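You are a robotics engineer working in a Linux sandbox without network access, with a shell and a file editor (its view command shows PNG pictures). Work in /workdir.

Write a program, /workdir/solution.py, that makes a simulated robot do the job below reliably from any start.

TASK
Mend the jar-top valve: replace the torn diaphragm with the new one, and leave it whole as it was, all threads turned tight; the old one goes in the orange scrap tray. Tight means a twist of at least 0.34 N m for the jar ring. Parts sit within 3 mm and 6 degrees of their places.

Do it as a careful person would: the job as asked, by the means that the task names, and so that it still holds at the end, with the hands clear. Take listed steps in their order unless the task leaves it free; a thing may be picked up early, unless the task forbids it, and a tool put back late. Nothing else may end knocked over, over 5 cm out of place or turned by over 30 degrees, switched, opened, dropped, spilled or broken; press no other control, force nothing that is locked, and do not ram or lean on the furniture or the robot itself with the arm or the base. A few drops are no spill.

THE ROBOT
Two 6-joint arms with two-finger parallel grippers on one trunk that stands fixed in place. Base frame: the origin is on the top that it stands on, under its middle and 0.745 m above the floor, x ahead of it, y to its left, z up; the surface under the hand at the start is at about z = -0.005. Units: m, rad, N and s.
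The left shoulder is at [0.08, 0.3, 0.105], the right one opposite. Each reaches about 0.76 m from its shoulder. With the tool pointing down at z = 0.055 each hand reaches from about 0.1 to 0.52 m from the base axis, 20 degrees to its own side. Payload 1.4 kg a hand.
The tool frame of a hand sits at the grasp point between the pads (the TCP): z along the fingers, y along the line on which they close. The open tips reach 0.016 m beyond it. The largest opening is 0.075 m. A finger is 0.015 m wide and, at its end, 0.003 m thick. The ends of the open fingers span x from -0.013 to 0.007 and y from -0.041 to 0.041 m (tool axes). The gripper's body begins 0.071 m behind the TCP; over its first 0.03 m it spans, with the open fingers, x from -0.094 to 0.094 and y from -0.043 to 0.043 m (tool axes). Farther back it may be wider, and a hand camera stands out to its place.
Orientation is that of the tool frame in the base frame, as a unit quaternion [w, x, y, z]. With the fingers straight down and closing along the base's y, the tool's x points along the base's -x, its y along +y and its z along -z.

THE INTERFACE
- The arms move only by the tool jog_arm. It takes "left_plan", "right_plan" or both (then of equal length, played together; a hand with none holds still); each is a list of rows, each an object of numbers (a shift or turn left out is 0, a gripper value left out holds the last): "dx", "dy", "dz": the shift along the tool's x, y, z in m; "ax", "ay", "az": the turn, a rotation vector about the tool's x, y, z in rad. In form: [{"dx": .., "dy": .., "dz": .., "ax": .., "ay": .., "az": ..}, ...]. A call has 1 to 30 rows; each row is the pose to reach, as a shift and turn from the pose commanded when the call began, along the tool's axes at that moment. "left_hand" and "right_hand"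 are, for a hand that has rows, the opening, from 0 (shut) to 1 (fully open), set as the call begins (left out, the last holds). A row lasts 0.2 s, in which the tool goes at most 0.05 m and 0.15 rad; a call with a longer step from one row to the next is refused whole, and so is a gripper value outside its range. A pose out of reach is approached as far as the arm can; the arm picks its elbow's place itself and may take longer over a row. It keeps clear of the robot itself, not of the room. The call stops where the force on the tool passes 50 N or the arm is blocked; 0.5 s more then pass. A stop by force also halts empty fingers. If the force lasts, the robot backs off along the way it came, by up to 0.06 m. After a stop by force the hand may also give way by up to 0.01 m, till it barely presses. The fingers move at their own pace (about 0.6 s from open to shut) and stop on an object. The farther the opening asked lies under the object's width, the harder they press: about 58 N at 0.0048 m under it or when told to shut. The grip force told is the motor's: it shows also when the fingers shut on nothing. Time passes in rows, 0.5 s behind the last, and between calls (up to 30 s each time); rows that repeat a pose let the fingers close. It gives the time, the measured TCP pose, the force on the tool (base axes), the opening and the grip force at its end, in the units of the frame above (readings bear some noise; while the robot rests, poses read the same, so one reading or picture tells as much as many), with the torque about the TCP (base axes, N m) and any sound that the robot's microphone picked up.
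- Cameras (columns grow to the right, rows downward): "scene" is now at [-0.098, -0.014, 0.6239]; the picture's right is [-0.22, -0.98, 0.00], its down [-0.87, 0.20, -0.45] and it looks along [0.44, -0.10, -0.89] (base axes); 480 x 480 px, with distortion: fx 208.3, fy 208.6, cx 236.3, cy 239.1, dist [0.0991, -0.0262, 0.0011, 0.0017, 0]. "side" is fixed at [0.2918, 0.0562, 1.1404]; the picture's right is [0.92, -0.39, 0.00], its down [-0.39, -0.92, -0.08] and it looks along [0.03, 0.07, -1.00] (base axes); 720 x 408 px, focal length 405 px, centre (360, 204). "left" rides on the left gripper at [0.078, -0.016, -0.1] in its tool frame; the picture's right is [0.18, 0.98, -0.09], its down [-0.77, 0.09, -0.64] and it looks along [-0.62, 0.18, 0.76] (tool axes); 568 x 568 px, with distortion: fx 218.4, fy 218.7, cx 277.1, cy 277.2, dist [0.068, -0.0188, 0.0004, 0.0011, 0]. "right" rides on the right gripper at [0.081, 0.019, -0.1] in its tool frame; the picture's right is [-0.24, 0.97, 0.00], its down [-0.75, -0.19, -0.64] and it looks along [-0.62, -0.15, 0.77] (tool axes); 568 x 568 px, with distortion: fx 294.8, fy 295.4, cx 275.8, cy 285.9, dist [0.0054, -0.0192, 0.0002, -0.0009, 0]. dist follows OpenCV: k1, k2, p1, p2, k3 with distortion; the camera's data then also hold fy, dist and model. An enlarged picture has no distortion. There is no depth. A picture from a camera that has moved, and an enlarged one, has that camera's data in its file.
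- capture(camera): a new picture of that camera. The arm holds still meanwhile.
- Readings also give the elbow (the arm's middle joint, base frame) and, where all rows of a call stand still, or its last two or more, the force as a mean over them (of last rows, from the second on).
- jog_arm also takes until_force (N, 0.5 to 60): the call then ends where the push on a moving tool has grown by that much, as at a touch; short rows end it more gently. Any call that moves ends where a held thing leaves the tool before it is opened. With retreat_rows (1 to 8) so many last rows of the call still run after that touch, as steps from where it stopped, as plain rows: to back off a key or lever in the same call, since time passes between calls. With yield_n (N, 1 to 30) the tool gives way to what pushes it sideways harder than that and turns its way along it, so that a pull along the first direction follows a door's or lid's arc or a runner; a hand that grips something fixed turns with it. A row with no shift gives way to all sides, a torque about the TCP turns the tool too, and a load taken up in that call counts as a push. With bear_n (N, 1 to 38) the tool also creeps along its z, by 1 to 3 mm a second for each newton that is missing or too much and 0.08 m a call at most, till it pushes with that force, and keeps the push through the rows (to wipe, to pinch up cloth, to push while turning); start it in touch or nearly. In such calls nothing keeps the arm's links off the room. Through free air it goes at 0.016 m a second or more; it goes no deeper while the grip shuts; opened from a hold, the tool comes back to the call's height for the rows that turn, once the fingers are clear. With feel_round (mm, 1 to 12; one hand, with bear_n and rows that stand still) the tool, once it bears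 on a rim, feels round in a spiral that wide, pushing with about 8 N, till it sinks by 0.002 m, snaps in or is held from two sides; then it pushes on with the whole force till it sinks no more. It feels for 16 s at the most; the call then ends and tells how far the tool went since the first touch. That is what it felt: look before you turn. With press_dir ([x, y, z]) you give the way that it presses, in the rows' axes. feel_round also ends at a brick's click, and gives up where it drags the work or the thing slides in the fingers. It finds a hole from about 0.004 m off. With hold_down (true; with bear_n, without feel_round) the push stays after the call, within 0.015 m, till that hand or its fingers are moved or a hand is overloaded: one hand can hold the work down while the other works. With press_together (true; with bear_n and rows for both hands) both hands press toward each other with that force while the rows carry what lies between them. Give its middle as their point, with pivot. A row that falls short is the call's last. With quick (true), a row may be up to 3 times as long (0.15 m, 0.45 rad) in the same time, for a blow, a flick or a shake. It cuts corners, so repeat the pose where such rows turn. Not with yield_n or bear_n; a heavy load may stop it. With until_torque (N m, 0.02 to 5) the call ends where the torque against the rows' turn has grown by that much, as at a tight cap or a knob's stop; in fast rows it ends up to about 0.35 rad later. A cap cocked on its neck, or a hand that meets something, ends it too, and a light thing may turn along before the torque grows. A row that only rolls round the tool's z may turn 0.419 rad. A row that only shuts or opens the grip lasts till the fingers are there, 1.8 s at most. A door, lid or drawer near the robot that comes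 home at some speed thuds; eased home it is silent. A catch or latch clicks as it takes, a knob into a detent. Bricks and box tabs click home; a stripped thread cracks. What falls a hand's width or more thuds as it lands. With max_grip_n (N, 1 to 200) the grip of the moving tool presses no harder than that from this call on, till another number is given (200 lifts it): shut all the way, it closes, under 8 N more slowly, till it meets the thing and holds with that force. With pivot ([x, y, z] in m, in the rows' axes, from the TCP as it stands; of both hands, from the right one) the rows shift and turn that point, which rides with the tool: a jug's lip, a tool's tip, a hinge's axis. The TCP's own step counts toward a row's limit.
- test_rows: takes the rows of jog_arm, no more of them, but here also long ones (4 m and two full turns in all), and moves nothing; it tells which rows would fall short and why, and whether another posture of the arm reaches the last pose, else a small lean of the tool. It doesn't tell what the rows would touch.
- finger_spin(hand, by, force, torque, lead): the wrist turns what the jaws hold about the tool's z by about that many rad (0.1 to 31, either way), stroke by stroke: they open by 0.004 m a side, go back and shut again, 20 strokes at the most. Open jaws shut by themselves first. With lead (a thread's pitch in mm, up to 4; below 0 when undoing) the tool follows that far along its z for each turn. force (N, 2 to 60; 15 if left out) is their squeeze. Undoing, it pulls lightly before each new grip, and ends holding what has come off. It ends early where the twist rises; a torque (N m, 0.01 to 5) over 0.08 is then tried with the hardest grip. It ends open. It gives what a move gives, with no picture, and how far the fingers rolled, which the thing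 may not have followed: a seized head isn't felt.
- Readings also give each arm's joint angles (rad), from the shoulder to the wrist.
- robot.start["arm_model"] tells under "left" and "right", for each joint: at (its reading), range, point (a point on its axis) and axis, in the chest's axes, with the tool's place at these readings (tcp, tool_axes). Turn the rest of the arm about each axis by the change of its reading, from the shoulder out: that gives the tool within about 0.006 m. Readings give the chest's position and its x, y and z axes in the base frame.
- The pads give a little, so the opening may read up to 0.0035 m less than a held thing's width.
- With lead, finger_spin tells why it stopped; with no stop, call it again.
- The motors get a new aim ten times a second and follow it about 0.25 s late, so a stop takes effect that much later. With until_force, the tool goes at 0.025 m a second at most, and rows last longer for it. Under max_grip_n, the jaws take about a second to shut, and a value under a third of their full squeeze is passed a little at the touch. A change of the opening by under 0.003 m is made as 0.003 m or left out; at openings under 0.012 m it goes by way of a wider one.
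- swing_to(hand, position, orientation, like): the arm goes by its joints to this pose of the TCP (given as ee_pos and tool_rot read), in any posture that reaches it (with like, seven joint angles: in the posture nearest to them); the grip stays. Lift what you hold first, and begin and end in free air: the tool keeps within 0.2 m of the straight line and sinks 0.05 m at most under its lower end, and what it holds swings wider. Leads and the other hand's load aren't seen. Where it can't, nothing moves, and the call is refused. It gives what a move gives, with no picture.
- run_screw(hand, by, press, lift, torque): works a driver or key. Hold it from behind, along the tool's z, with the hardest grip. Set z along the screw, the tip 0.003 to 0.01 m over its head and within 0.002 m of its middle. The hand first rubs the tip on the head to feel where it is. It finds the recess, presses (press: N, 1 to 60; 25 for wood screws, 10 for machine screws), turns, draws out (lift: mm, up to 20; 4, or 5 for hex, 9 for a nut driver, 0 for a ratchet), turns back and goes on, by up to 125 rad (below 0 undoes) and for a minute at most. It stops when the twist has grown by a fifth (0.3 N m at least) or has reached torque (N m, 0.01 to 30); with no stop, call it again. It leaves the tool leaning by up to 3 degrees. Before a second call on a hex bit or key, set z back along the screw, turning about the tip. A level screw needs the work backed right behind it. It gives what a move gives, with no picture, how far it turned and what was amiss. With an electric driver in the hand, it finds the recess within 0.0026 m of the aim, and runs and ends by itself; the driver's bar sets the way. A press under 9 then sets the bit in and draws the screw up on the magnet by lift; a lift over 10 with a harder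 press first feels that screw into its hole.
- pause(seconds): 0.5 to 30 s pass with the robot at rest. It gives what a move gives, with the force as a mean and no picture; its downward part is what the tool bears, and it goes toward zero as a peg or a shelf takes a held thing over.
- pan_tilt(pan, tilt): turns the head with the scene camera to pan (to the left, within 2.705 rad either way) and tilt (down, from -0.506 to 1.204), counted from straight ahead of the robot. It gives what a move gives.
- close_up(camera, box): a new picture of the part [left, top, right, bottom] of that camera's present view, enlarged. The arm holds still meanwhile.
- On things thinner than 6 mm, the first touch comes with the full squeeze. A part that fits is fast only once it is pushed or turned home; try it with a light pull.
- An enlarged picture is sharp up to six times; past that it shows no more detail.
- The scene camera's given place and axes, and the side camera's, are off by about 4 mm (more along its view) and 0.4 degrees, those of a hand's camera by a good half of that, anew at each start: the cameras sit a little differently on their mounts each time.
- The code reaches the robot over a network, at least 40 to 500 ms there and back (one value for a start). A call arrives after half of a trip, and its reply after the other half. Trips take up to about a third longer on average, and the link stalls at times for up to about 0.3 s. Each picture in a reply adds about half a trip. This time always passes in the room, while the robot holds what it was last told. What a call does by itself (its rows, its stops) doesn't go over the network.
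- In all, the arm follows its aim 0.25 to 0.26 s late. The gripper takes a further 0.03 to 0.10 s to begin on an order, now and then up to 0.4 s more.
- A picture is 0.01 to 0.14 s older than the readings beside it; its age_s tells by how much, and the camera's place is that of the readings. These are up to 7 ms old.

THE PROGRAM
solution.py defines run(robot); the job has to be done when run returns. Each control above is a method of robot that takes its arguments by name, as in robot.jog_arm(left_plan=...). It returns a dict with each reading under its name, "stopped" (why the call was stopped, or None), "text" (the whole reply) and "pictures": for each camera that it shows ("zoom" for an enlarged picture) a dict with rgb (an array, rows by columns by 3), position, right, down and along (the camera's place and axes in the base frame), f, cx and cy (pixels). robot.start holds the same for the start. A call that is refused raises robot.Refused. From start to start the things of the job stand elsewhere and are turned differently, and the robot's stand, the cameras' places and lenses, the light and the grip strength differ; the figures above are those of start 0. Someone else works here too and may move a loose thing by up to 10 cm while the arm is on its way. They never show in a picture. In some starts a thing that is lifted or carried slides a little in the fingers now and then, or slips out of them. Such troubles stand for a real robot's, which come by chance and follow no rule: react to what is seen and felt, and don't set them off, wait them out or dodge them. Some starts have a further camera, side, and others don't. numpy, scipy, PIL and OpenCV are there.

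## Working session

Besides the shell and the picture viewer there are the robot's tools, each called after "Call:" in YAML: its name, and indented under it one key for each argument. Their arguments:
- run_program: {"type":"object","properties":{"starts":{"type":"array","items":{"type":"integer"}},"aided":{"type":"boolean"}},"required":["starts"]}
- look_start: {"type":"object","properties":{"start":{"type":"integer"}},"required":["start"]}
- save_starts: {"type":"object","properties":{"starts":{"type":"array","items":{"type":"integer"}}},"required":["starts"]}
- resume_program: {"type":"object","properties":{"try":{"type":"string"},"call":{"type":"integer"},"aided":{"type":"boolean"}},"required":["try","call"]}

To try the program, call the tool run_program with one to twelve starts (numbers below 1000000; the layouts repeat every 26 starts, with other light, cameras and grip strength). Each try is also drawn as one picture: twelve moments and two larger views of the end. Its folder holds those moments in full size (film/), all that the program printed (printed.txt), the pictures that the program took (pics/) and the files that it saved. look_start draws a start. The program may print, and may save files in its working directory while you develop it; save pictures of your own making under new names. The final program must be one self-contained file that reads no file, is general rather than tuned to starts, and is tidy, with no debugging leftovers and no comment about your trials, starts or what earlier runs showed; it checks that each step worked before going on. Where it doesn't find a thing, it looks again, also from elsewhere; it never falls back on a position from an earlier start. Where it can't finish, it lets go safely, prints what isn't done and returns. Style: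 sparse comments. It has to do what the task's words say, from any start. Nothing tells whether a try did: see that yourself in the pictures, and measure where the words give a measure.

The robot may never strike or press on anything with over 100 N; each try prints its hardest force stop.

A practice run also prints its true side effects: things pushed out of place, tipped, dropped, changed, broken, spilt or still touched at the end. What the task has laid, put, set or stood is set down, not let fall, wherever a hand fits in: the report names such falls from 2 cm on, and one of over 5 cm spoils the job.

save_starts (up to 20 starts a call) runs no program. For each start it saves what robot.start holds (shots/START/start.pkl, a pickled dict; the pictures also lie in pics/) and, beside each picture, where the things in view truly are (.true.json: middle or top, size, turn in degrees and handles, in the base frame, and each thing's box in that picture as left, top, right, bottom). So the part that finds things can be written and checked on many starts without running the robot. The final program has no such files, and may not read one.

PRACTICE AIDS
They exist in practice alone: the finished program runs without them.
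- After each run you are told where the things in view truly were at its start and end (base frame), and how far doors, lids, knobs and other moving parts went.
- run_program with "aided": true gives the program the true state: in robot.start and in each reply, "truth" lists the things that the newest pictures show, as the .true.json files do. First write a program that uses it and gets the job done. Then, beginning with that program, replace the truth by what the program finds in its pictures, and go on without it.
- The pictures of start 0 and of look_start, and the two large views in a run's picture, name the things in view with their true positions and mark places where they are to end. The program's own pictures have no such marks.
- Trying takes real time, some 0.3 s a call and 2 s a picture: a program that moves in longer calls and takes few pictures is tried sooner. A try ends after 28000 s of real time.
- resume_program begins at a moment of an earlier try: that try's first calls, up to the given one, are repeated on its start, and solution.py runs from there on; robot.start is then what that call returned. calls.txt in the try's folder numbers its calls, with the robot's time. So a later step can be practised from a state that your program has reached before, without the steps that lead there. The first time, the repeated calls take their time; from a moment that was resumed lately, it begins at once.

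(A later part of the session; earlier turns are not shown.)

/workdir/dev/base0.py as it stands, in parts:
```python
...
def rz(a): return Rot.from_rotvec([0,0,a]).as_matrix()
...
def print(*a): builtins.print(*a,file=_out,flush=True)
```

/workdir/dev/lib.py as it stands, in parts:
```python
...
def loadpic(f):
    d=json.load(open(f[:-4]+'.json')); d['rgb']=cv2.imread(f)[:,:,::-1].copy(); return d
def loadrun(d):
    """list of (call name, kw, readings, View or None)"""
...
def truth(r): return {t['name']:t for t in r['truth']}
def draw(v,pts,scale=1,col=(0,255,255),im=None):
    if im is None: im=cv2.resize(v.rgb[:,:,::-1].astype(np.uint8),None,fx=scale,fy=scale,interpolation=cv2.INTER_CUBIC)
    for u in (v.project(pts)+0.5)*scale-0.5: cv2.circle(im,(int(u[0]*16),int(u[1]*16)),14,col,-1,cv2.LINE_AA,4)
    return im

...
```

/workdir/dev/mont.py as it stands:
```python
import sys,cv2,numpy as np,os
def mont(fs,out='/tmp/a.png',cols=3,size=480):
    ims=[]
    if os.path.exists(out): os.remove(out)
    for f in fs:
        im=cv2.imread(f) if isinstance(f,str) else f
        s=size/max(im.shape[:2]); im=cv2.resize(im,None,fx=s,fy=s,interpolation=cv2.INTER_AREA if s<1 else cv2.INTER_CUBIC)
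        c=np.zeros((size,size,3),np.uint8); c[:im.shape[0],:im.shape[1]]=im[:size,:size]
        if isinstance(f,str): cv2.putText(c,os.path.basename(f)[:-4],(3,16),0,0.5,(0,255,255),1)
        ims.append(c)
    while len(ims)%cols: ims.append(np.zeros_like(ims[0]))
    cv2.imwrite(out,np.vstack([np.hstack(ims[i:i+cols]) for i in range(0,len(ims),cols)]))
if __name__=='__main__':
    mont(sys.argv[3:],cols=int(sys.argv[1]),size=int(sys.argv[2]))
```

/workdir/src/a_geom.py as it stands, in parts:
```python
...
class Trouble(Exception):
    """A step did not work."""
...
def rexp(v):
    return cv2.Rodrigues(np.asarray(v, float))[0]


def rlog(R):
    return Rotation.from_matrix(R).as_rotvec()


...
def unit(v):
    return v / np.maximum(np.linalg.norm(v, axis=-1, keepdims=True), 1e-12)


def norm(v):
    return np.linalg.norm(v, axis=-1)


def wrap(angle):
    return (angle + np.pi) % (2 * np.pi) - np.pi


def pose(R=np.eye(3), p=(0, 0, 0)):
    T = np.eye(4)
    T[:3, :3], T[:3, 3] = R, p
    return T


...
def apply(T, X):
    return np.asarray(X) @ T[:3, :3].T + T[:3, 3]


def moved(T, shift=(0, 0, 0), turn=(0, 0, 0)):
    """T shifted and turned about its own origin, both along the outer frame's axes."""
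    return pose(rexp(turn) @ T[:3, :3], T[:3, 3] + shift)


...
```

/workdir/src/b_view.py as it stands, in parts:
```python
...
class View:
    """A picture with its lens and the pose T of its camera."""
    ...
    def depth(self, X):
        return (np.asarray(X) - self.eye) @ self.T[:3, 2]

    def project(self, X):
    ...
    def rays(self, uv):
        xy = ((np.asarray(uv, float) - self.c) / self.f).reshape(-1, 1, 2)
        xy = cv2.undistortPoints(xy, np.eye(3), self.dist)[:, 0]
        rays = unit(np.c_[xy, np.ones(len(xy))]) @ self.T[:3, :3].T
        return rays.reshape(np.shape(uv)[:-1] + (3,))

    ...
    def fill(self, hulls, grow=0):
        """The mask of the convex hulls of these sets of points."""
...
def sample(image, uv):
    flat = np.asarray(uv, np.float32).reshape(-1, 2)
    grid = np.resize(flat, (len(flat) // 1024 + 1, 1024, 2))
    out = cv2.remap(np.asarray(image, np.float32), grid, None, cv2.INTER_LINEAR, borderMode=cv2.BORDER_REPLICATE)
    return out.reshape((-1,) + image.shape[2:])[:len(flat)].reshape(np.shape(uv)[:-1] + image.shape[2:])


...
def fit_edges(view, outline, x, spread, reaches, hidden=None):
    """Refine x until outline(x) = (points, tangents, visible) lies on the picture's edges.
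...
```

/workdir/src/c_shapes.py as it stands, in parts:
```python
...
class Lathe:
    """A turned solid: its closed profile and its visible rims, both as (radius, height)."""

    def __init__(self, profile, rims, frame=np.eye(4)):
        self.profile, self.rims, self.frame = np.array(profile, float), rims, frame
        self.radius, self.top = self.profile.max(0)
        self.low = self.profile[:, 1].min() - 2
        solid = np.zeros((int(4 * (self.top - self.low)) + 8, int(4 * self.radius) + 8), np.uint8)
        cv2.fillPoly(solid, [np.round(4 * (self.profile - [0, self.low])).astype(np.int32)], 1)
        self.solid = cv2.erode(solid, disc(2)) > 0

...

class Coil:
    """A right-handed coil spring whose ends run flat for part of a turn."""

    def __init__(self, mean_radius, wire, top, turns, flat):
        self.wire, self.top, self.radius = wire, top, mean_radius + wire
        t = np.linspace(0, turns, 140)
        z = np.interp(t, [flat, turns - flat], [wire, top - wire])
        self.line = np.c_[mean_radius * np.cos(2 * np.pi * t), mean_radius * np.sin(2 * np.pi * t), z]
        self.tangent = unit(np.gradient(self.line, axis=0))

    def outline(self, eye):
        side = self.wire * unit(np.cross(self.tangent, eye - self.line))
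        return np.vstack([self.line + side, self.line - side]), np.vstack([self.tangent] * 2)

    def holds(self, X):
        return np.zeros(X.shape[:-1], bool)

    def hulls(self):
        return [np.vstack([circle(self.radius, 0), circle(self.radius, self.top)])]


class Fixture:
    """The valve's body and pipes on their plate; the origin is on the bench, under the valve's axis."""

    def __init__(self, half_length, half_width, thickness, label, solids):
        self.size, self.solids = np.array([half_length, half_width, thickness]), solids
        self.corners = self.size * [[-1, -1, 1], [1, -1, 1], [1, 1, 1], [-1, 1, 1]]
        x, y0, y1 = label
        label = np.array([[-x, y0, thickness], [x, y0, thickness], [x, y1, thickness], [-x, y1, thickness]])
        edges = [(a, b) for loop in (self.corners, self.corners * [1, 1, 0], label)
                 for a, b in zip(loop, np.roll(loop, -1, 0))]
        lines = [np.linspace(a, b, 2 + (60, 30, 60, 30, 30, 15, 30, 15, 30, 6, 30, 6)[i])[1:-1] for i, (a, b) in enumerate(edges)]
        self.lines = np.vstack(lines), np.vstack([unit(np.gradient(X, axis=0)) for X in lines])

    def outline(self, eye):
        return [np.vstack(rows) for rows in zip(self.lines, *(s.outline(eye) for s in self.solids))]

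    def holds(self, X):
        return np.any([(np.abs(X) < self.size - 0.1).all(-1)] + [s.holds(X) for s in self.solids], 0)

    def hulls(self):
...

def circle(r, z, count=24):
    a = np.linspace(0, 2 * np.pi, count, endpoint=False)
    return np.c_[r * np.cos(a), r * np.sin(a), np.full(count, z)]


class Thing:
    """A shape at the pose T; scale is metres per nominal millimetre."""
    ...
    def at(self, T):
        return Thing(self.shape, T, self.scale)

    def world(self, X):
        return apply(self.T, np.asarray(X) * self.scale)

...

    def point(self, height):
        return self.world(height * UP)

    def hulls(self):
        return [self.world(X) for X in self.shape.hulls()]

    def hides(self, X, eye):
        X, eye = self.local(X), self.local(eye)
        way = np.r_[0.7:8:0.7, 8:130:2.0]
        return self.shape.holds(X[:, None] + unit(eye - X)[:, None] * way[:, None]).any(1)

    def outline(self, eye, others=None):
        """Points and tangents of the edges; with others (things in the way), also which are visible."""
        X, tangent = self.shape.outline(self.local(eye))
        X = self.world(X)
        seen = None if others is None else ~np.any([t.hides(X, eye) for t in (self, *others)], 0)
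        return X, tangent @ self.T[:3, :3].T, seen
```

View /tmp/a.png

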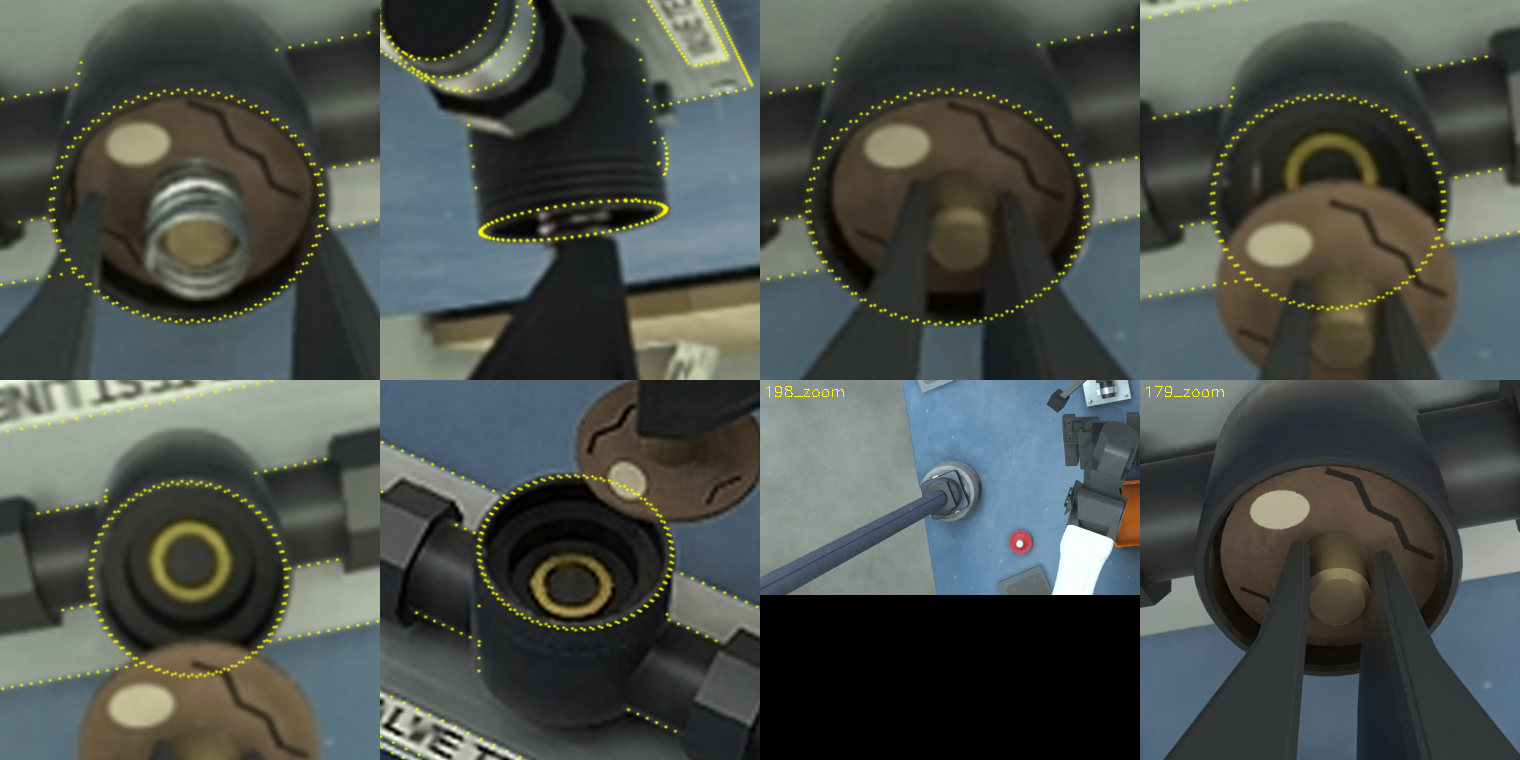

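```bash
cd /workdir; mkdir -p old; cp -r src old/src1
python3 - <<'E'
import re
s=open('src/c_shapes.py').read()
a=s.index('class Coil:'); b=s.index('def circle(')
s=s[:a]+'''class Coil:
    """A right-handed coil spring with a closed turn at each end."""

    def __init__(self, mean_radius, wire, top, turns):
        self.top, self.radius = top, mean_radius + wire
        t = np.linspace(0, turns, 139)
        z = np.interp(t, [0, 1, turns - 1, turns], [wire, 3 * wire, top - 3 * wire, top - wire])
        self.line = np.c_[mean_radius * np.cos(2 * np.pi * t), mean_radius * np.sin(2 * np.pi * t), z]

    def outline(self, eye):
        return self.line, unit(np.gradient(self.line, axis=0))

    def holds(self, X):
        return np.zeros(X.shape[:-1], bool)

    def hulls(self):
        return [np.vstack([circle(self.radius, 0), circle(self.radius, self.top)])]


class Fixture:
    """The valve's body and pipes on their plate; the origin is on the bench, under the valve's axis."""

    top, radius, thickness = 61.5, 100.0, 7.15

    def __init__(self):
        self.corners = rectangle(-101.0, 100.3, -45.0, 45.2, self.thickness)
        label = rectangle(-61.15, 60.45, -42.15, -29.7, self.thickness)
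        lines = [np.linspace(a, b, int(norm(b - a) / pitch) + 4)[1:-1]
                 for loop, pitch in ((self.corners, 3), (label, 5)) for a, b in zip(loop, np.roll(loop, -1, 0))]
        self.lines = np.vstack(lines), np.vstack([unit(np.gradient(X, axis=0)) for X in lines])
        pipe = [(0, 20), (12.9, 20), (12.9, 41.2), (18, 41.2), (17.9, 58), (12.9, 58), (12.9, 70.8),
                (14.5, 70.8), (14.5, 82.8), (12.9, 82.8), (12.9, 90.8), (0, 90.8)]
        self.solids = [Lathe(pipe, [pipe[7], pipe[8], pipe[10]], pose(rexp([0, way, 0]), [-0.35, 0.1, 27.75]))
                       for way in (-np.pi / 2, np.pi / 2)]
        self.solids.append(Lathe([(0, 7), (25, 7), (25.5, self.top), (23.5, self.top), (23.5, 53), (18, 53),
                                  (18, 45), (0, 45)], []))

    def outline(self, eye):
        return [np.vstack(rows) for rows in zip(self.lines, *(s.outline(eye) for s in self.solids[:2]))]

    def holds(self, X):
        return np.any([s.holds(X) for s in self.solids], 0)

    def hulls(self):
        plate = np.vstack([self.corners, self.corners * [1, 1, 0]])
        return [plate] + [np.vstack(s.hulls()) for s in self.solids]


def rectangle(x0, x1, y0, y1, z):
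    return np.array([[x0, y0, z], [x1, y0, z], [x1, y1, z], [x0, y1, z]], float)


'''+s[b:]
s=s.replace('''    def __init__(self, profile, rims, frame=np.eye(4)):
        self.profile, self.rims, self.frame = np.array(profile, float), rims, frame
''','''    def __init__(self, profile, rims=None, frame=np.eye(4)):
        self.profile, self.frame = np.array(profile, float), frame
        self.rims = [(r, z) for r, z in profile if r] if rims is None else rims
''')
s=s.replace('''    def point(self, height):
        return self.world(height * UP)
''','''    def point(self, height):
        return self.world(height * UP)

    @property
    def middle(self):
        return self.point(self.shape.top / 2)

    @property
    def size(self):
        """The radius of a ball round the middle that holds it."""
        return np.hypot(self.shape.radius, self.shape.top / 2) * self.scale

    def nudged(self, x):
        """Shifted by x[:3], then tilted by x[3:5] and spun by x[5] about its own middle and axes."""
        R = self.T[:3, :3] @ rexp([x[3], x[4], 0]) @ rz(x[5])
        return self.at(pose(R, self.middle + x[:3] - R[:, 2] * self.shape.top / 2 * self.scale))
''')
s=s.rstrip('\n')+'''


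class Part:
    """A part of the valve and how it is handled.

    seat, gate and clear are heights of its underside over the bench: in its place, where it meets
    what guides it, and where it is free of all below it. It is gripped at the height grip, where it
    is width wide.
    """

    def __init__(self, name, shape, seat, gate, clear, grip, width, force):
        self.name, self.shape, self.seat, self.gate, self.clear = name, shape, seat, gate, clear
        self.grip, self.width, self.force = grip, width, force


FIXTURE = Fixture()
DIAPHRAGM = Lathe([(0, 0), (12.2, 0), (12.2, 6), (22, 6), (22, 8.3), (6.55, 8.3), (6.55, 21.6), (5.1, 23.1),
                   (0, 23.1)])
RING = Part("jar ring",
            Lathe([(26, 0), (29, 0), (29, 17.3), (26.4, 20.3), (18.65, 20.3), (18.65, 15.8), (26, 15.8)]),
            seat=50.5, gate=63, clear=111, grip=13, width=58, force=40)
BONNET = Part("bonnet",
              Lathe([(0, 0), (22.2, 0), (22.2, 9), (17.65, 9), (17.65, 20), (15.1, 25.1), (12.1, 25.1), (12.4, 32),
                     (12.4, 46.35), (12.1, 52.4), (10, 54.5), (0, 54.5)]),
              seat=56.2, gate=62, clear=77, grip=39, width=24.3, force=35)
SPRING = Part("spring", Coil(8.45, 0.8, 20, 6), seat=56.2, gate=71, clear=71, grip=12, width=18.3, force=15)
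TORN = Part("torn diaphragm", DIAPHRAGM, seat=47.7, gate=56, clear=62, grip=17.5, width=13, force=25)
NEW = Part("new diaphragm", DIAPHRAGM, seat=47.7, gate=56, clear=62, grip=17.5, width=13, force=25)


'''
open('src/c_shapes.py','w').write(s)
E
cat > src/d_locate.py <<'E'
# ---------------------------------------------------------------- finding a shape near a guess

def line_field(view, wire=None):
    """Per pixel, the doubled direction across the edge there, or across a bright wire of that radius."""
    if wire is None:
        image = np.sqrt(cv2.GaussianBlur(view.rgb, (0, 0), 1.0) + 20)
        gx, gy = cv2.Sobel(image, -1, 1, 0), cv2.Sobel(image, -1, 0, 1)
        field = np.dstack([(gx * gx - gy * gy).sum(2), 2 * (gx * gy).sum(2)])
        return field / (norm(field)[..., None] + 1.5)
    blur = max(0.8 * wire, 0.8)
    image = cv2.GaussianBlur(np.log(view.rgb[..., :2].mean(2) + 20), (0, 0), blur) * np.float32(blur ** 2 / 4)
    field = np.dstack([cv2.Sobel(image, -1, 0, 2) - cv2.Sobel(image, -1, 2, 0), -2 * cv2.Sobel(image, -1, 1, 1)])
    return field / (norm(field)[..., None] + 0.06)


def search(view, thing, spread, others, hidden, steps, wire=None):
    """Anneal a cloud of nudges of thing, in steps of so many mm, to where its lines match the picture best."""
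    X, tangent, seen = thing.outline(view.eye, others)
    keep = np.flatnonzero(seen)[::seen.sum() // 140 + 1]
    if len(keep) < 15:
        return np.zeros(6), 0.0
    R = thing.T[:3, :3]
    X, tangent = (X[keep] - thing.middle) @ R, tangent[keep] @ R
    shown = np.float32(1 - hidden)
    shown[[0, -1]] = shown[:, [0, -1]] = 0
    field = line_field(view, wire) * shown[..., None]
    pixels = view.f[0] * MM / view.depth(thing.middle)
    rng = np.random.default_rng(0)
    x = np.vstack([np.zeros(6), rng.normal(size=(2000, 6)) * spread])
    for step in steps:
        turns = R @ (Rotation.from_rotvec(x[:, 3:] * [1, 1, 0]) * Rotation.from_rotvec(x[:, 3:] * UP)).as_matrix()
        points = X @ turns.swapaxes(1, 2) + (thing.middle + x[:, :3])[:, None]
        uv = view.project(points)
        a, b = np.moveaxis(unit(view.project(points + 1e-4 * tangent @ turns.swapaxes(1, 2)) - uv), -1, 0)
        blur = 0.3 if wire else max(0.6 * step * pixels, 0.5)
        seen = sample(np.dstack([cv2.GaussianBlur(field, (0, 0), blur), shown]), uv)
        match = (seen[..., 0] * (b * b - a * a) - seen[..., 1] * 2 * a * b).mean(1) / (seen[..., 2].mean(1) + 0.3)
        order = np.argsort(-match / (1 + 0.015 * ((x / spread) ** 2).sum(1)))[:int(8 + 30 * min(step, 1))]
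        best, score = x[order], match[order[0]]
        stride = np.minimum(spread / 2, step * MM / np.array([1, 1, 1] + [thing.size] * 3))
        x = np.vstack([best, rng.choice(best, 500) + rng.normal(size=(500, 6)) * stride * rng.random((500, 1))])
    return best[0], score


def locate(view, thing, sideways, upward, tilt, others=(), hidden=None, spin=1e-4):
    """The thing where the picture shows it, within about these spreads of its pose, and how well it fits."""
    spread = np.array([sideways, sideways, upward, tilt, tilt, spin])
    hidden = np.zeros(view.rgb.shape[:2]) if hidden is None else hidden
    if view.depth(thing.middle) < 0.03:
        return thing, 0.0
    pixels = view.f[0] * MM / view.depth(thing.middle)
    doubt = max(sideways, upward, tilt * thing.size) / MM
    x = np.zeros(6)
    if doubt * pixels > 4:
        x, _ = search(view, thing, spread, others, hidden, np.geomspace(max(doubt / 3, 1), 2 / pixels, 5))
    if isinstance(thing.shape, Coil):
        fine = np.r_[np.minimum(spread[:5], [0.002, 0.002, 0.002, 0.1, 0.1]), 20]
        starts = [thing, thing.nudged(x)]
        fits = [search(view, t, fine, others, hidden, np.geomspace(1.2, 0.15, 7), 0.8 * pixels) for t in starts]
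        best = int(fits[1][1] > 1.05 * fits[0][1])
        return starts[best].nudged(fits[best][0]), fits[best][1]
    x, found = fit_edges(view, lambda x, check: thing.nudged(x).outline(view.eye, others if check else None),
                         x, spread, (10, 6, 4, 3) if pixels > 2.5 else (6, 4, 2), hidden)
    return thing.nudged(x), found


E
cat > /tmp/t13.py <<'E'
import sys; sys.path.insert(0,'dev')
from lib import *
s=0.947e-3
A='runs/008_start0/pics/%03d_zoom.png'; B='runs/010_start0/pics/%03d_zoom.png'
obs=[(B%168,[.268,.201,.009],(296,268),SPRING),(B%160,[.355,.13,.096],(300,328),SPRING),(B%156,[.353,.13,.062],(296,312),SPRING),(A%141,[.353,.13,.062],(314,317),SPRING),(B%183,[.355,.13,.088],None,TORN),('runs/003_start0/pics/007_zoom.png',[.082,-.137,.006],None,NEW),('runs/003_start0/pics/011_zoom.png',[.082,-.137,.006],None,NEW),(B%192,[.268,.201,.004],(103,455),SPRING)]
ims=[]; rng=np.random.default_rng(1)
for f,c,uv,p in obs:
    v=View(loadpic(f)); c=np.array(c)
    if uv: c=v.eye+v.rays(np.array(uv,float))*norm(c-v.eye)
    o=[]
    for i in range(6):
        t0=time.time()
        th,q=locate(v,Thing(p.shape,pose(p=c-UP*p.shape.top/2*s+rng.normal(size=3)*[.005,.005,.001]),s),.006,.002,.05)
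        o.append(np.r_[th.middle*1e3,np.degrees(th.T[:2,2]),q])
    print(f,np.mean(o,0),np.std(o,0),round(time.time()-t0,2))
    X,t,seen=th.outline(v.eye,[]); im=draw(v,X[seen],2); u=v.project(X)*2; h=int(np.ptp(u,axis=0).max()*0.6)
    ims.append(cv2.getRectSubPix(im,(2*h,2*h),tuple(map(float,(u.max(0)+u.min(0))/2))))
mont(ims,cols=4,size=340)
E
python3 /tmp/t13.py
```

```text
runs/010_start0/pics/168_zoom.png [267.31 201.87   7.7    1.12  -0.26   0.32] [0.57 0.17 1.06 0.33 0.15 0.01] 0.34
runs/010_start0/pics/160_zoom.png [354.07 128.76  96.08  -2.4   -3.55   0.15] [5.84 2.58 0.94 1.99 3.39 0.01] 0.34
runs/010_start0/pics/156_zoom.png [351.2  129.76  61.41   1.52  -2.33   0.16] [0.33 0.09 0.58 0.37 0.65 0.  ] 0.33
runs/008_start0/pics/141_zoom.png [351.85 129.71  60.91  -0.42   0.36   0.37] [0.43 0.03 0.49 0.25 0.39 0.01] 0.32
runs/010_start0/pics/183_zoom.png [353.27 129.33  90.41  -0.35   0.65   0.49] [0.01 0.   0.02 0.   0.   0.  ] 0.12
runs/003_start0/pics/007_zoom.png [  86.87 -137.17    4.51   -0.51    0.18    0.67] [0.23 0.22 0.87 0.05 0.05 0.01] 0.11
runs/003_start0/pics/011_zoom.png [  82.58 -141.17    5.69    0.78    0.8     0.66] [0.16 0.15 0.91 0.01 0.02 0.  ] 0.12
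runs/010_start0/pics/192_zoom.png [273.67 199.79   6.03  -1.16   0.34   0.16] [0.88 0.48 1.56 0.5  0.47 0.  ] 0.31
```

View /tmp/a.png

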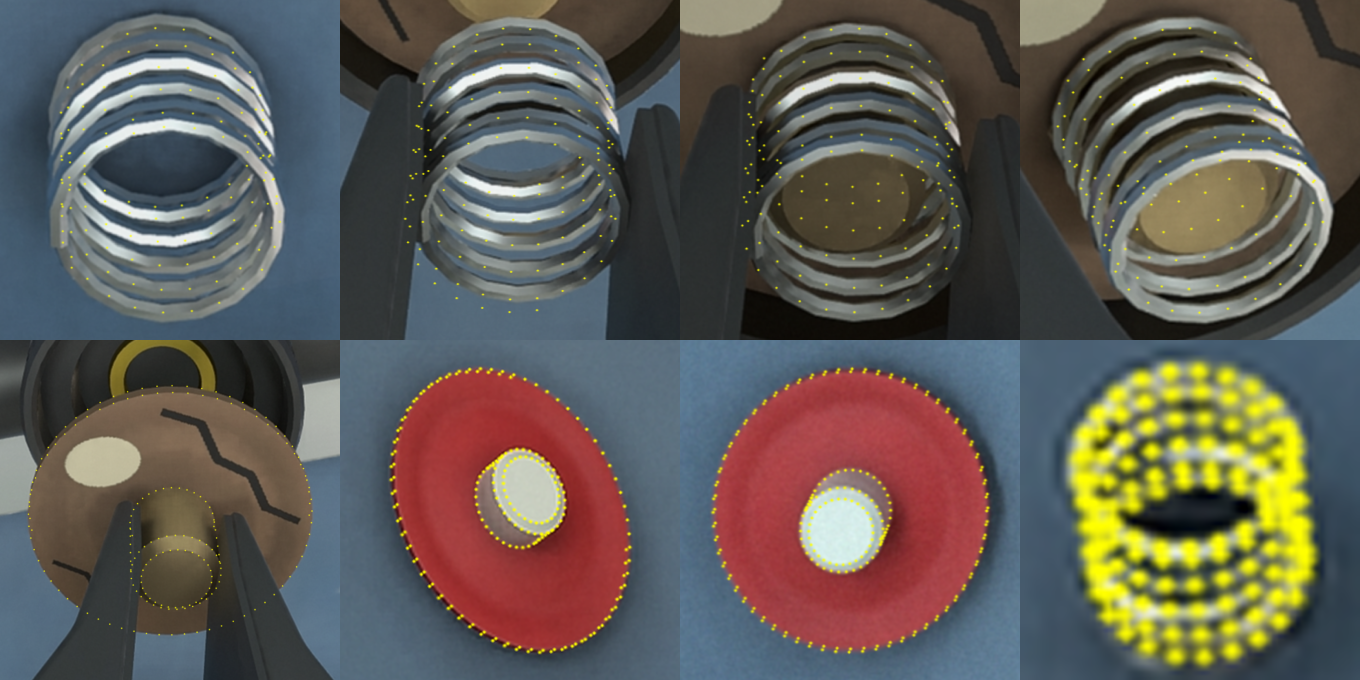

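```bash
cd /workdir; cat > src/e_arm.py <<'E'
# ---------------------------------------------------------------- the arms

# A finger's edge as its camera sees it, with y counted from the pad.
FINGER = MM * np.array([[-53.7, 0, -55], [-19.2, 0, -0.9], [-4.4, 0, 15.8], [6.6, 0, 15.7], [6.6, 2.85, 15.7],
                        [6.5, 6, -2], [9, 19.8, -48]])
FINGER_ROOT = MM * rectangle(-75, 10, 0, 26, -62)
PALM = MM * np.vstack([rectangle(-94, 14, -50, 50, z) for z in (-60, -100)])
PAD = MM * np.array([0.0, 0.0, 9.0])
# Balls (x, y, z, radius) that stand for a finger and for the rest of the hand.
FINGER_BALLS = MM * np.array([[5, 1.5, 14.3, 2], [-3, 1.5, 14.3, 2], [4, 3, -2, 4], [-16, 3, -2, 4], [1, 7, -25, 9],
                              [-29, 7, -25, 9], [-2, 11, -53, 16], [-42, 11, -53, 16], [-76, 11, -68, 17]])
HAND_BALLS = MM * np.array([[x, y, -90, 26] for x in (-10, -45, -75) for y in (-25, 25)]
                           + [[-44, 0, -135, 36], [-44, 0, -175, 40]])
# The give of each joint, in rad per metre of the hand's lever about it.
SAG = np.array([0, 0.039, 0.02, 0.08, 0, 0])
OPEN = 0.075


def angle_about(axis, a, b):
    return np.arctan2(np.linalg.det([axis, a, b]), a @ b - (a @ axis) * (b @ axis))


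class Chain:
    """An arm's kinematics: a turntable, three parallel hinges and two wrist axes that cross."""

    def __init__(self, model, chest):
        used = norm(np.array(model["axis"])) > 0.5
        self.axes = unit(np.array(model["axis"])[used]) @ chest[:3, :3].T
        self.points = apply(chest, np.array(model["point"])[used])
        self.limits = np.array(model["range"])[used] - np.array(model["at"])[used, None]
        self.home = chest @ pose(Rotation.from_matrix(np.array(model["tool_axes"]).T).as_matrix(), model["tcp"])
        self.wrist = self.points[5] + self.axes[5] * ((self.points[4] - self.points[5]) @ self.axes[5])

    def joint(self, i, angle):
        R = rexp(self.axes[i] * angle)
        return pose(R, self.points[i] - R @ self.points[i])

    def links(self, q):
        links = [np.eye(4)]
        for i, angle in enumerate(q):
            links.append(links[-1] @ self.joint(i, angle))
        return links[1:]

    def tool(self, q):
        return self.links(q)[-1] @ self.home

    def solve(self, T):
        a, p = self.axes, self.points
        M = T @ inv(self.home)
        turn = angle_about(a[0], self.wrist - p[0], apply(M, self.wrist) - p[0])
        M = self.joint(0, -turn) @ M
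        pitch = angle_about(a[1], a[5], M[:3, :3] @ a[5])
        hinges = rexp(a[1] * pitch)
        R = hinges.T @ M[:3, :3]
        yaw = angle_about(a[4], a[5], R @ a[5])
        roll = angle_about(a[5], a[4], rexp(-a[4] * yaw) @ R @ a[4])
        reach = apply(M, self.wrist) + hinges @ (p[3] - self.wrist) - p[1]
        upper, fore = p[2] - p[1], p[3] - p[2]
        bend = (reach @ reach - upper @ upper - fore @ fore) / (2 * norm(upper) * norm(fore))
        elbow = np.arccos(np.clip(bend, -1, 1)) - angle_about(a[1], upper, fore)
        shoulder = angle_about(a[1], upper + rexp(a[1] * elbow) @ fore, reach)
        return np.array([turn, shoulder, elbow, wrap(pitch - shoulder - elbow), yaw, roll])

    def room(self, q):
        """How far the joints are from their limits, and the elbow from being stretched out."""
        return min((q - self.limits[:, 0] - [0, 0, 0.25, 0, 0, 0]).min(), (self.limits[:, 1] - q).min())

    def sag(self, q):
        links = self.links(q)
        hand = apply(links[-1] @ self.home, HAND_BALLS[:, :3].mean(0))
        return SAG * [np.linalg.det([L[:3, :3] @ a, hand - apply(L, p), -UP])
                      for L, a, p in zip(links, self.axes, self.points)]


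class Link:
    """The robot's calls and its newest readings."""

    def __init__(self, robot):
        self.robot, self.now = robot, dict(robot.start)
        self.lenses = {name: View(picture) for name, picture in robot.start["pictures"].items()}

    def call(self, name, **arguments):
        try:
            reply = getattr(self.robot, name)(**arguments)
        except self.robot.Refused as refusal:
            raise Trouble(f"{name} was refused: {refusal}") from None
        self.now.update(reply)
        return reply

    def capture(self, camera):
        picture = self.call("capture", camera=camera)["pictures"][camera]
        self.lenses[camera] = View(picture)
        return View(picture)

    def close_up(self, camera, point, radius):
        lens = self.lenses[camera]
        half = lens.f[0] * radius * norm(point - lens.eye) / max(lens.depth(point), 0.03) ** 2
        half = int(np.clip(half, lens.width / 13, lens.width / 2 - 1))
        u, v = np.clip(lens.project(point), half, [lens.width - half, lens.height - half])
        box = [int(u) - half, int(v) - half, int(u) + half, int(v) + half]
        return View(self.call("close_up", camera=camera, box=box)["pictures"]["zoom"])


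class Arm:
    """One arm, moved in true poses: its readings are corrected by joint offsets and a shift."""

    def __init__(self, link, side):
        self.link, self.side = link, side
        chest = pose(np.array(link.now["chest axes"]).T, link.now["chest position"])
        self.chain = Chain(link.now["arm_model"][side], chest)
        self.base = self.chain.points[0] * [1, 1, 0]
        self.mount = inv(self.reading) @ link.lenses[side].T
        self.errors, self.calibrated = np.zeros(9), False
        self.resync()

    def read(self, name):
        return self.link.now[f"{self.side}_{name}"]

    @property
    def reading(self):
        w, x, y, z = self.read("tool_rot")
        return pose(Rotation.from_quat([x, y, z, w]).as_matrix(), self.read("ee_pos"))

    @property
    def tool(self):
        return self.true(self.reading, self.errors)

    @property
    def width(self):
        return self.read("grip_width")

    def true(self, reading, errors):
        q = self.chain.solve(reading)
        change = self.chain.tool(q + errors[:6] + self.chain.sag(q)) @ inv(self.chain.tool(q))
        return moved(change @ reading, errors[6:])

    def joints(self, T):
        q = self.chain.solve(moved(T, -self.errors[6:]))
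        return q, q - self.errors[:6] - self.chain.sag(q - self.errors[:6])

    def as_read(self, T):
        true, read = self.joints(T)
        return self.chain.tool(read) @ inv(self.chain.tool(true)) @ moved(T, -self.errors[6:])

    def reaches(self, T, margin=0.02):
        return self.chain.room(self.chain.solve(moved(T, -self.errors[6:])) - self.errors[:6]) > margin

    def azimuth(self, point):
        return np.arctan2(point[1] - self.base[1], point[0] - self.base[0])

    def eased(self, T, pivot=PAD, most=0.5):
        """T, leaning outward about a point of the tool by as little as the arm needs to get there."""
        point = apply(T, pivot)
        axis = unit(np.cross(point - self.base, UP))
        for angle in np.arange(0, most, 0.03):
            R = rexp(axis * angle)
            leaning = pose(R, point - R @ point) @ T
            if self.reaches(leaning):
                return leaning
        return T

    def balls(self, T, width):
        """Balls (x, y, z, radius) that cover the hand at T, the wrist and the forearm."""
        fingers = [(FINGER_BALLS + [0, width / 2, 0, 0]) * [1, side, 1, 1] for side in (-1, 1)]
        balls = np.vstack([*fingers, HAND_BALLS, np.r_[self.mount[:3, 3], 0.024]])
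        balls[:, :3] = apply(T, balls[:, :3])
        links = self.chain.links(self.chain.solve(moved(T, -self.errors[6:])))
        elbow, hinge, motor = (apply(links[i], self.chain.points[i]) + self.errors[6:] for i in (2, 3, 4))
        arm = np.vstack([np.linspace(elbow, hinge, 4), motor])
        return np.vstack([balls, np.c_[arm, np.full(len(arm), 0.05)]])

    def fingers(self, tool):
        """The hulls of what the camera sees of its own hand."""
        finger = np.vstack([FINGER, FINGER_ROOT]) + [0, self.width / 2, 0]
        return [apply(tool, X) for X in (finger, finger * [1, -1, 1], PALM)]

    def resync(self):
        """After a stop, the robot commands the pose that it read; the hand then hangs a little lower."""
        reading = self.reading
        self.bias = np.r_[0, 0, 0, 0.022 * unit(np.cross(reading[:3, 3] - self.base, UP))]
        self.command, self.aim = moved(reading, self.bias[:3], self.bias[3:]), self.tool

    def follow(self, poses, width=None, **options):
        """Play one row for each pose. Tells why the robot stopped early, if it did."""
        for first in range(0, len(poses), 30):
            some = poses[first:first + 30]
            commands = [moved(self.as_read(T), self.bias[:3], self.bias[3:]) for T in some]
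            rows = [dict(zip(("dx", "dy", "dz", "ax", "ay", "az"), map(float, np.r_[S[:3, 3], rlog(S[:3, :3])])))
                    for S in inv(self.command) @ commands]
            if width is not None:
                options[f"{self.side}_hand"] = float(np.clip(width / OPEN, 0, 1))
            reply = self.link.call("jog_arm", **{f"{self.side}_plan": rows}, **options)
            self.command, self.aim = commands[-1], some[-1]
            if reply["stopped"]:
                self.resync()
                return reply["stopped"]
        return None

    def line(self, goal, step, turn):
        shift, swivel = gap(self.aim, goal)
        count = int(max(norm(shift) / step, norm(swivel) / turn)) + 1
        return [moved(self.aim, shift * i / count, swivel * i / count) for i in range(1, count + 1)]

    def go(self, poses, **options):
        stopped = self.follow(poses, **options)
        if stopped:
            raise Trouble(stopped)

    def move(self, goal, step=0.008, turn=0.08, **options):
        self.go(self.line(goal, step, turn), **options)

    def settle(self, goal, within=0.0005, step=0.008, **options):
        """Move to goal through free air, and make up for what the soft joints fall short by."""
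        self.move(goal, step, **options)
        for _ in range(4):
            shift, turn = gap(self.tool, goal)
            if norm(shift * [1, 1, 0.3]) < within and norm(turn) < 20 * within:
                break
            self.bias = np.clip(self.bias + np.r_[shift * [1, 1, 0.6], 0.7 * turn], -BIAS_LIMIT, BIAS_LIMIT)
            self.move(goal)

    def grip(self, force):
        self.go([self.aim] * 6, width=0, max_grip_n=force)

    def open(self, width):
        self.follow([self.aim] * 4, width=width)

    def look(self, point=None, radius=None):
        """A picture, enlarged round point if that is given; its mask hidden covers the hand."""
        tool = self.tool
        self.link.lenses[self.side].T = tool @ self.mount
        view = self.link.capture(self.side) if point is None else self.link.close_up(self.side, point, radius)
        view.T = tool @ self.mount @ inv(self.given) @ inv(self.reading) @ view.T
        view.hidden = view.fill(self.fingers(tool), 2 + view.f[0] / 300)
        return view

    def find_mount(self):
        """Tell from the fingers' edges where the camera really sits on the hand."""
        view = self.link.capture(self.side)
        self.mount = self.given = inv(self.reading) @ view.T
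        view, tool = self.look(apply(self.tool, PAD), 0.052), self.tool
        edge = np.vstack([np.linspace(a, b, 22)[1:-1] for a, b in zip(FINGER, FINGER[1:])]) + [0, self.width / 2, 0]
        way = np.repeat(unit(np.diff(FINGER, axis=0)), 20, 0)
        edge, way = (np.vstack([X, X * [1, -1, 1]]) for X in (edge, way))
        shift, found = fit_edges(view, lambda x, _: (apply(tool, edge + x), way @ tool[:3, :3].T, True),
                                 np.zeros(3), [0.0025] * 3, (30, 15, 8, 4, 3))
        if found > 0.3:
            self.mount = moved(self.mount, -shift)
        return found > 0.3


BIAS_LIMIT = np.array([0.012] * 3 + [0.08] * 3)


E
python3 - <<'E'
import json
for f in ('008_left','009_zoom'):
    print(json.load(open(f'/workdir/runs/009_start1/pics/{f}.json')))
E
```

```text
{'position': [0.1844, 0.3622, 0.2407], 'right': [-0.7018, 0.7124, -0.0008], 'down': [0.5092, 0.5024, 0.6988], 'along': [0.4982, 0.49, -0.7153], 'f': 217.9, 'cx': 288.8, 'cy': 290.1, 'fy': 217.5, 'dist': [0.0245, -0.0052, 0.0, -0.0004, 0], 'model': 'radial', 'age_s': 0.017}
{'position': [0.1844, 0.3622, 0.2407], 'right': [-0.7018, 0.7124, -0.0008], 'down': [0.5092, 0.5024, 0.6988], 'along': [0.4982, 0.49, -0.7153], 'f': 801.0, 'cx': 284.9, 'cy': 417.5, 'age_s': 0.02}
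```

```bash
cd /workdir; df -h . | tail -1; cat > /tmp/t14.py <<'E'
import sys; sys.path.insert(0,'dev')
from lib import *
for d in ('runs/009_start1','runs/009_start4'):
    L,st=loadrun(d); sc=[l[3] for l in L if l[0]=='capture'][0]
    for l in [l for l in L if l[0]=='close_up'][:2]:
        b=l[1]['box']; v=l[3]; k=480/(b[2]-b[0]); print(b,v.f,v.c+.5,'| pinhole crop',sc.f*k,(sc.c+.5-b[:2])*k,sc.dist)
        print('  corners',sc.project(v.eye+v.rays(np.array([[-.5,-.5],[479.5,479.5]]))).ravel()+.5)
    l=truth(st)['leaflet']; w,dp,h=l['size']; T=pose(rz(np.radians(l['yaw'])),l['centre'][:2]+[l['foot_top_z'][0]])
    for a in np.arange(14,36,2):
        X=apply(T,np.linspace([-w/2,-dp/2+h*np.tan(np.radians(a)),h],[w/2,-dp/2+h*np.tan(np.radians(a)),h],50))
        X=np.vstack([apply(T,np.linspace([s*w/2,-dp/2,0],[s*w/2,-dp/2+h*np.tan(np.radians(a)),h],50)) for s in (-1,1)]+[X])
        print(a,round(sample(norm(line_field(sc)),sc.project(X)).mean(),2),end='; ')
    print()
m=st['arm_model']['left']; c=Chain(m,pose(np.array(st['chest axes']).T,st['chest position'])); rng=np.random.default_rng(0)
for i in range(4):
    q=rng.normal(size=6)*[.8,.3,.3,.4,.4,.8]; T=c.tool(q); t0=time.time(); q2=c.solve(T); print((q2-q)*1e3,time.time()-t0)
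E
python3 /tmp/t14.py; head -12 runs/009_start1/calls.txt | cut -c1-150
```

```text
/dev/vda        252G  1.9G   80G   3% /
[131, 129, 347, 345] [398.5 398.5] [241.  241.4] | pinhole crop [386.44 385.56] [240.89 240.89] [ 0.1  -0.02  0.    0.    0.  ]
  corners [127.87 126.07 350.6  348.28]
[178, 210, 241, 273] [1325.9 1325.9] [465.3 208.9] | pinhole crop [1324.95 1321.9 ] [467.81 208.76] [ 0.1  -0.02  0.    0.    0.  ]
  corners [177.57 209.74 241.34 273.06]
14 0.66; 16 0.68; 18 0.74; 20 0.78; 22 0.76; 24 0.75; 26 0.78; 28 0.87; 30 0.93; 32 0.67; 34 0.59; 
[128, 112, 364, 348] [396.4 396.4] [239.9 240.3] | pinhole crop [387.25 387.05] [240.2  240.81] [ 0.06  0.01 -0.   -0.    0.  ]
  corners [124.63 108.71 367.07 351.02]
[170, 191, 238, 260] [1326.4 1326.4] [530.4 273.8] | pinhole crop [1344.   1343.29] [537.18 278.12] [ 0.06  0.01 -0.   -0.    0.  ]
  corners [168.89 190.53 238.85 260.02]
14 0.53; 16 0.56; 18 0.58; 20 0.65; 22 0.69; 24 0.74; 26 0.74; 28 0.83; 30 0.94; 32 0.94; 34 0.7; 
[-0.01 -0.    0.03 -0.02  0.   -0.01] 0.0002238750457763672
[ 0.02  0.01  0.   -0.02  0.01  0.02] 0.0001499652862548828
[ 0.    0.01  0.01 -0.02  0.    0.  ] 0.00011682510375976562
[ 0.   -0.02  0.05 -0.03 -0.    0.  ] 0.00010991096496582031
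1 2.5 s jog_arm
2 4.8 s jog_arm
3 6.2 s pan_tilt
4 6.6 s capture
5 7.0 s close_up
6 7.5 s close_up
7 8.0 s capture
8 8.4 s close_up
9 8.9 s capture
10 9.4 s close_up
11 12.9 s jog_arm
12 13.3 s capture
```

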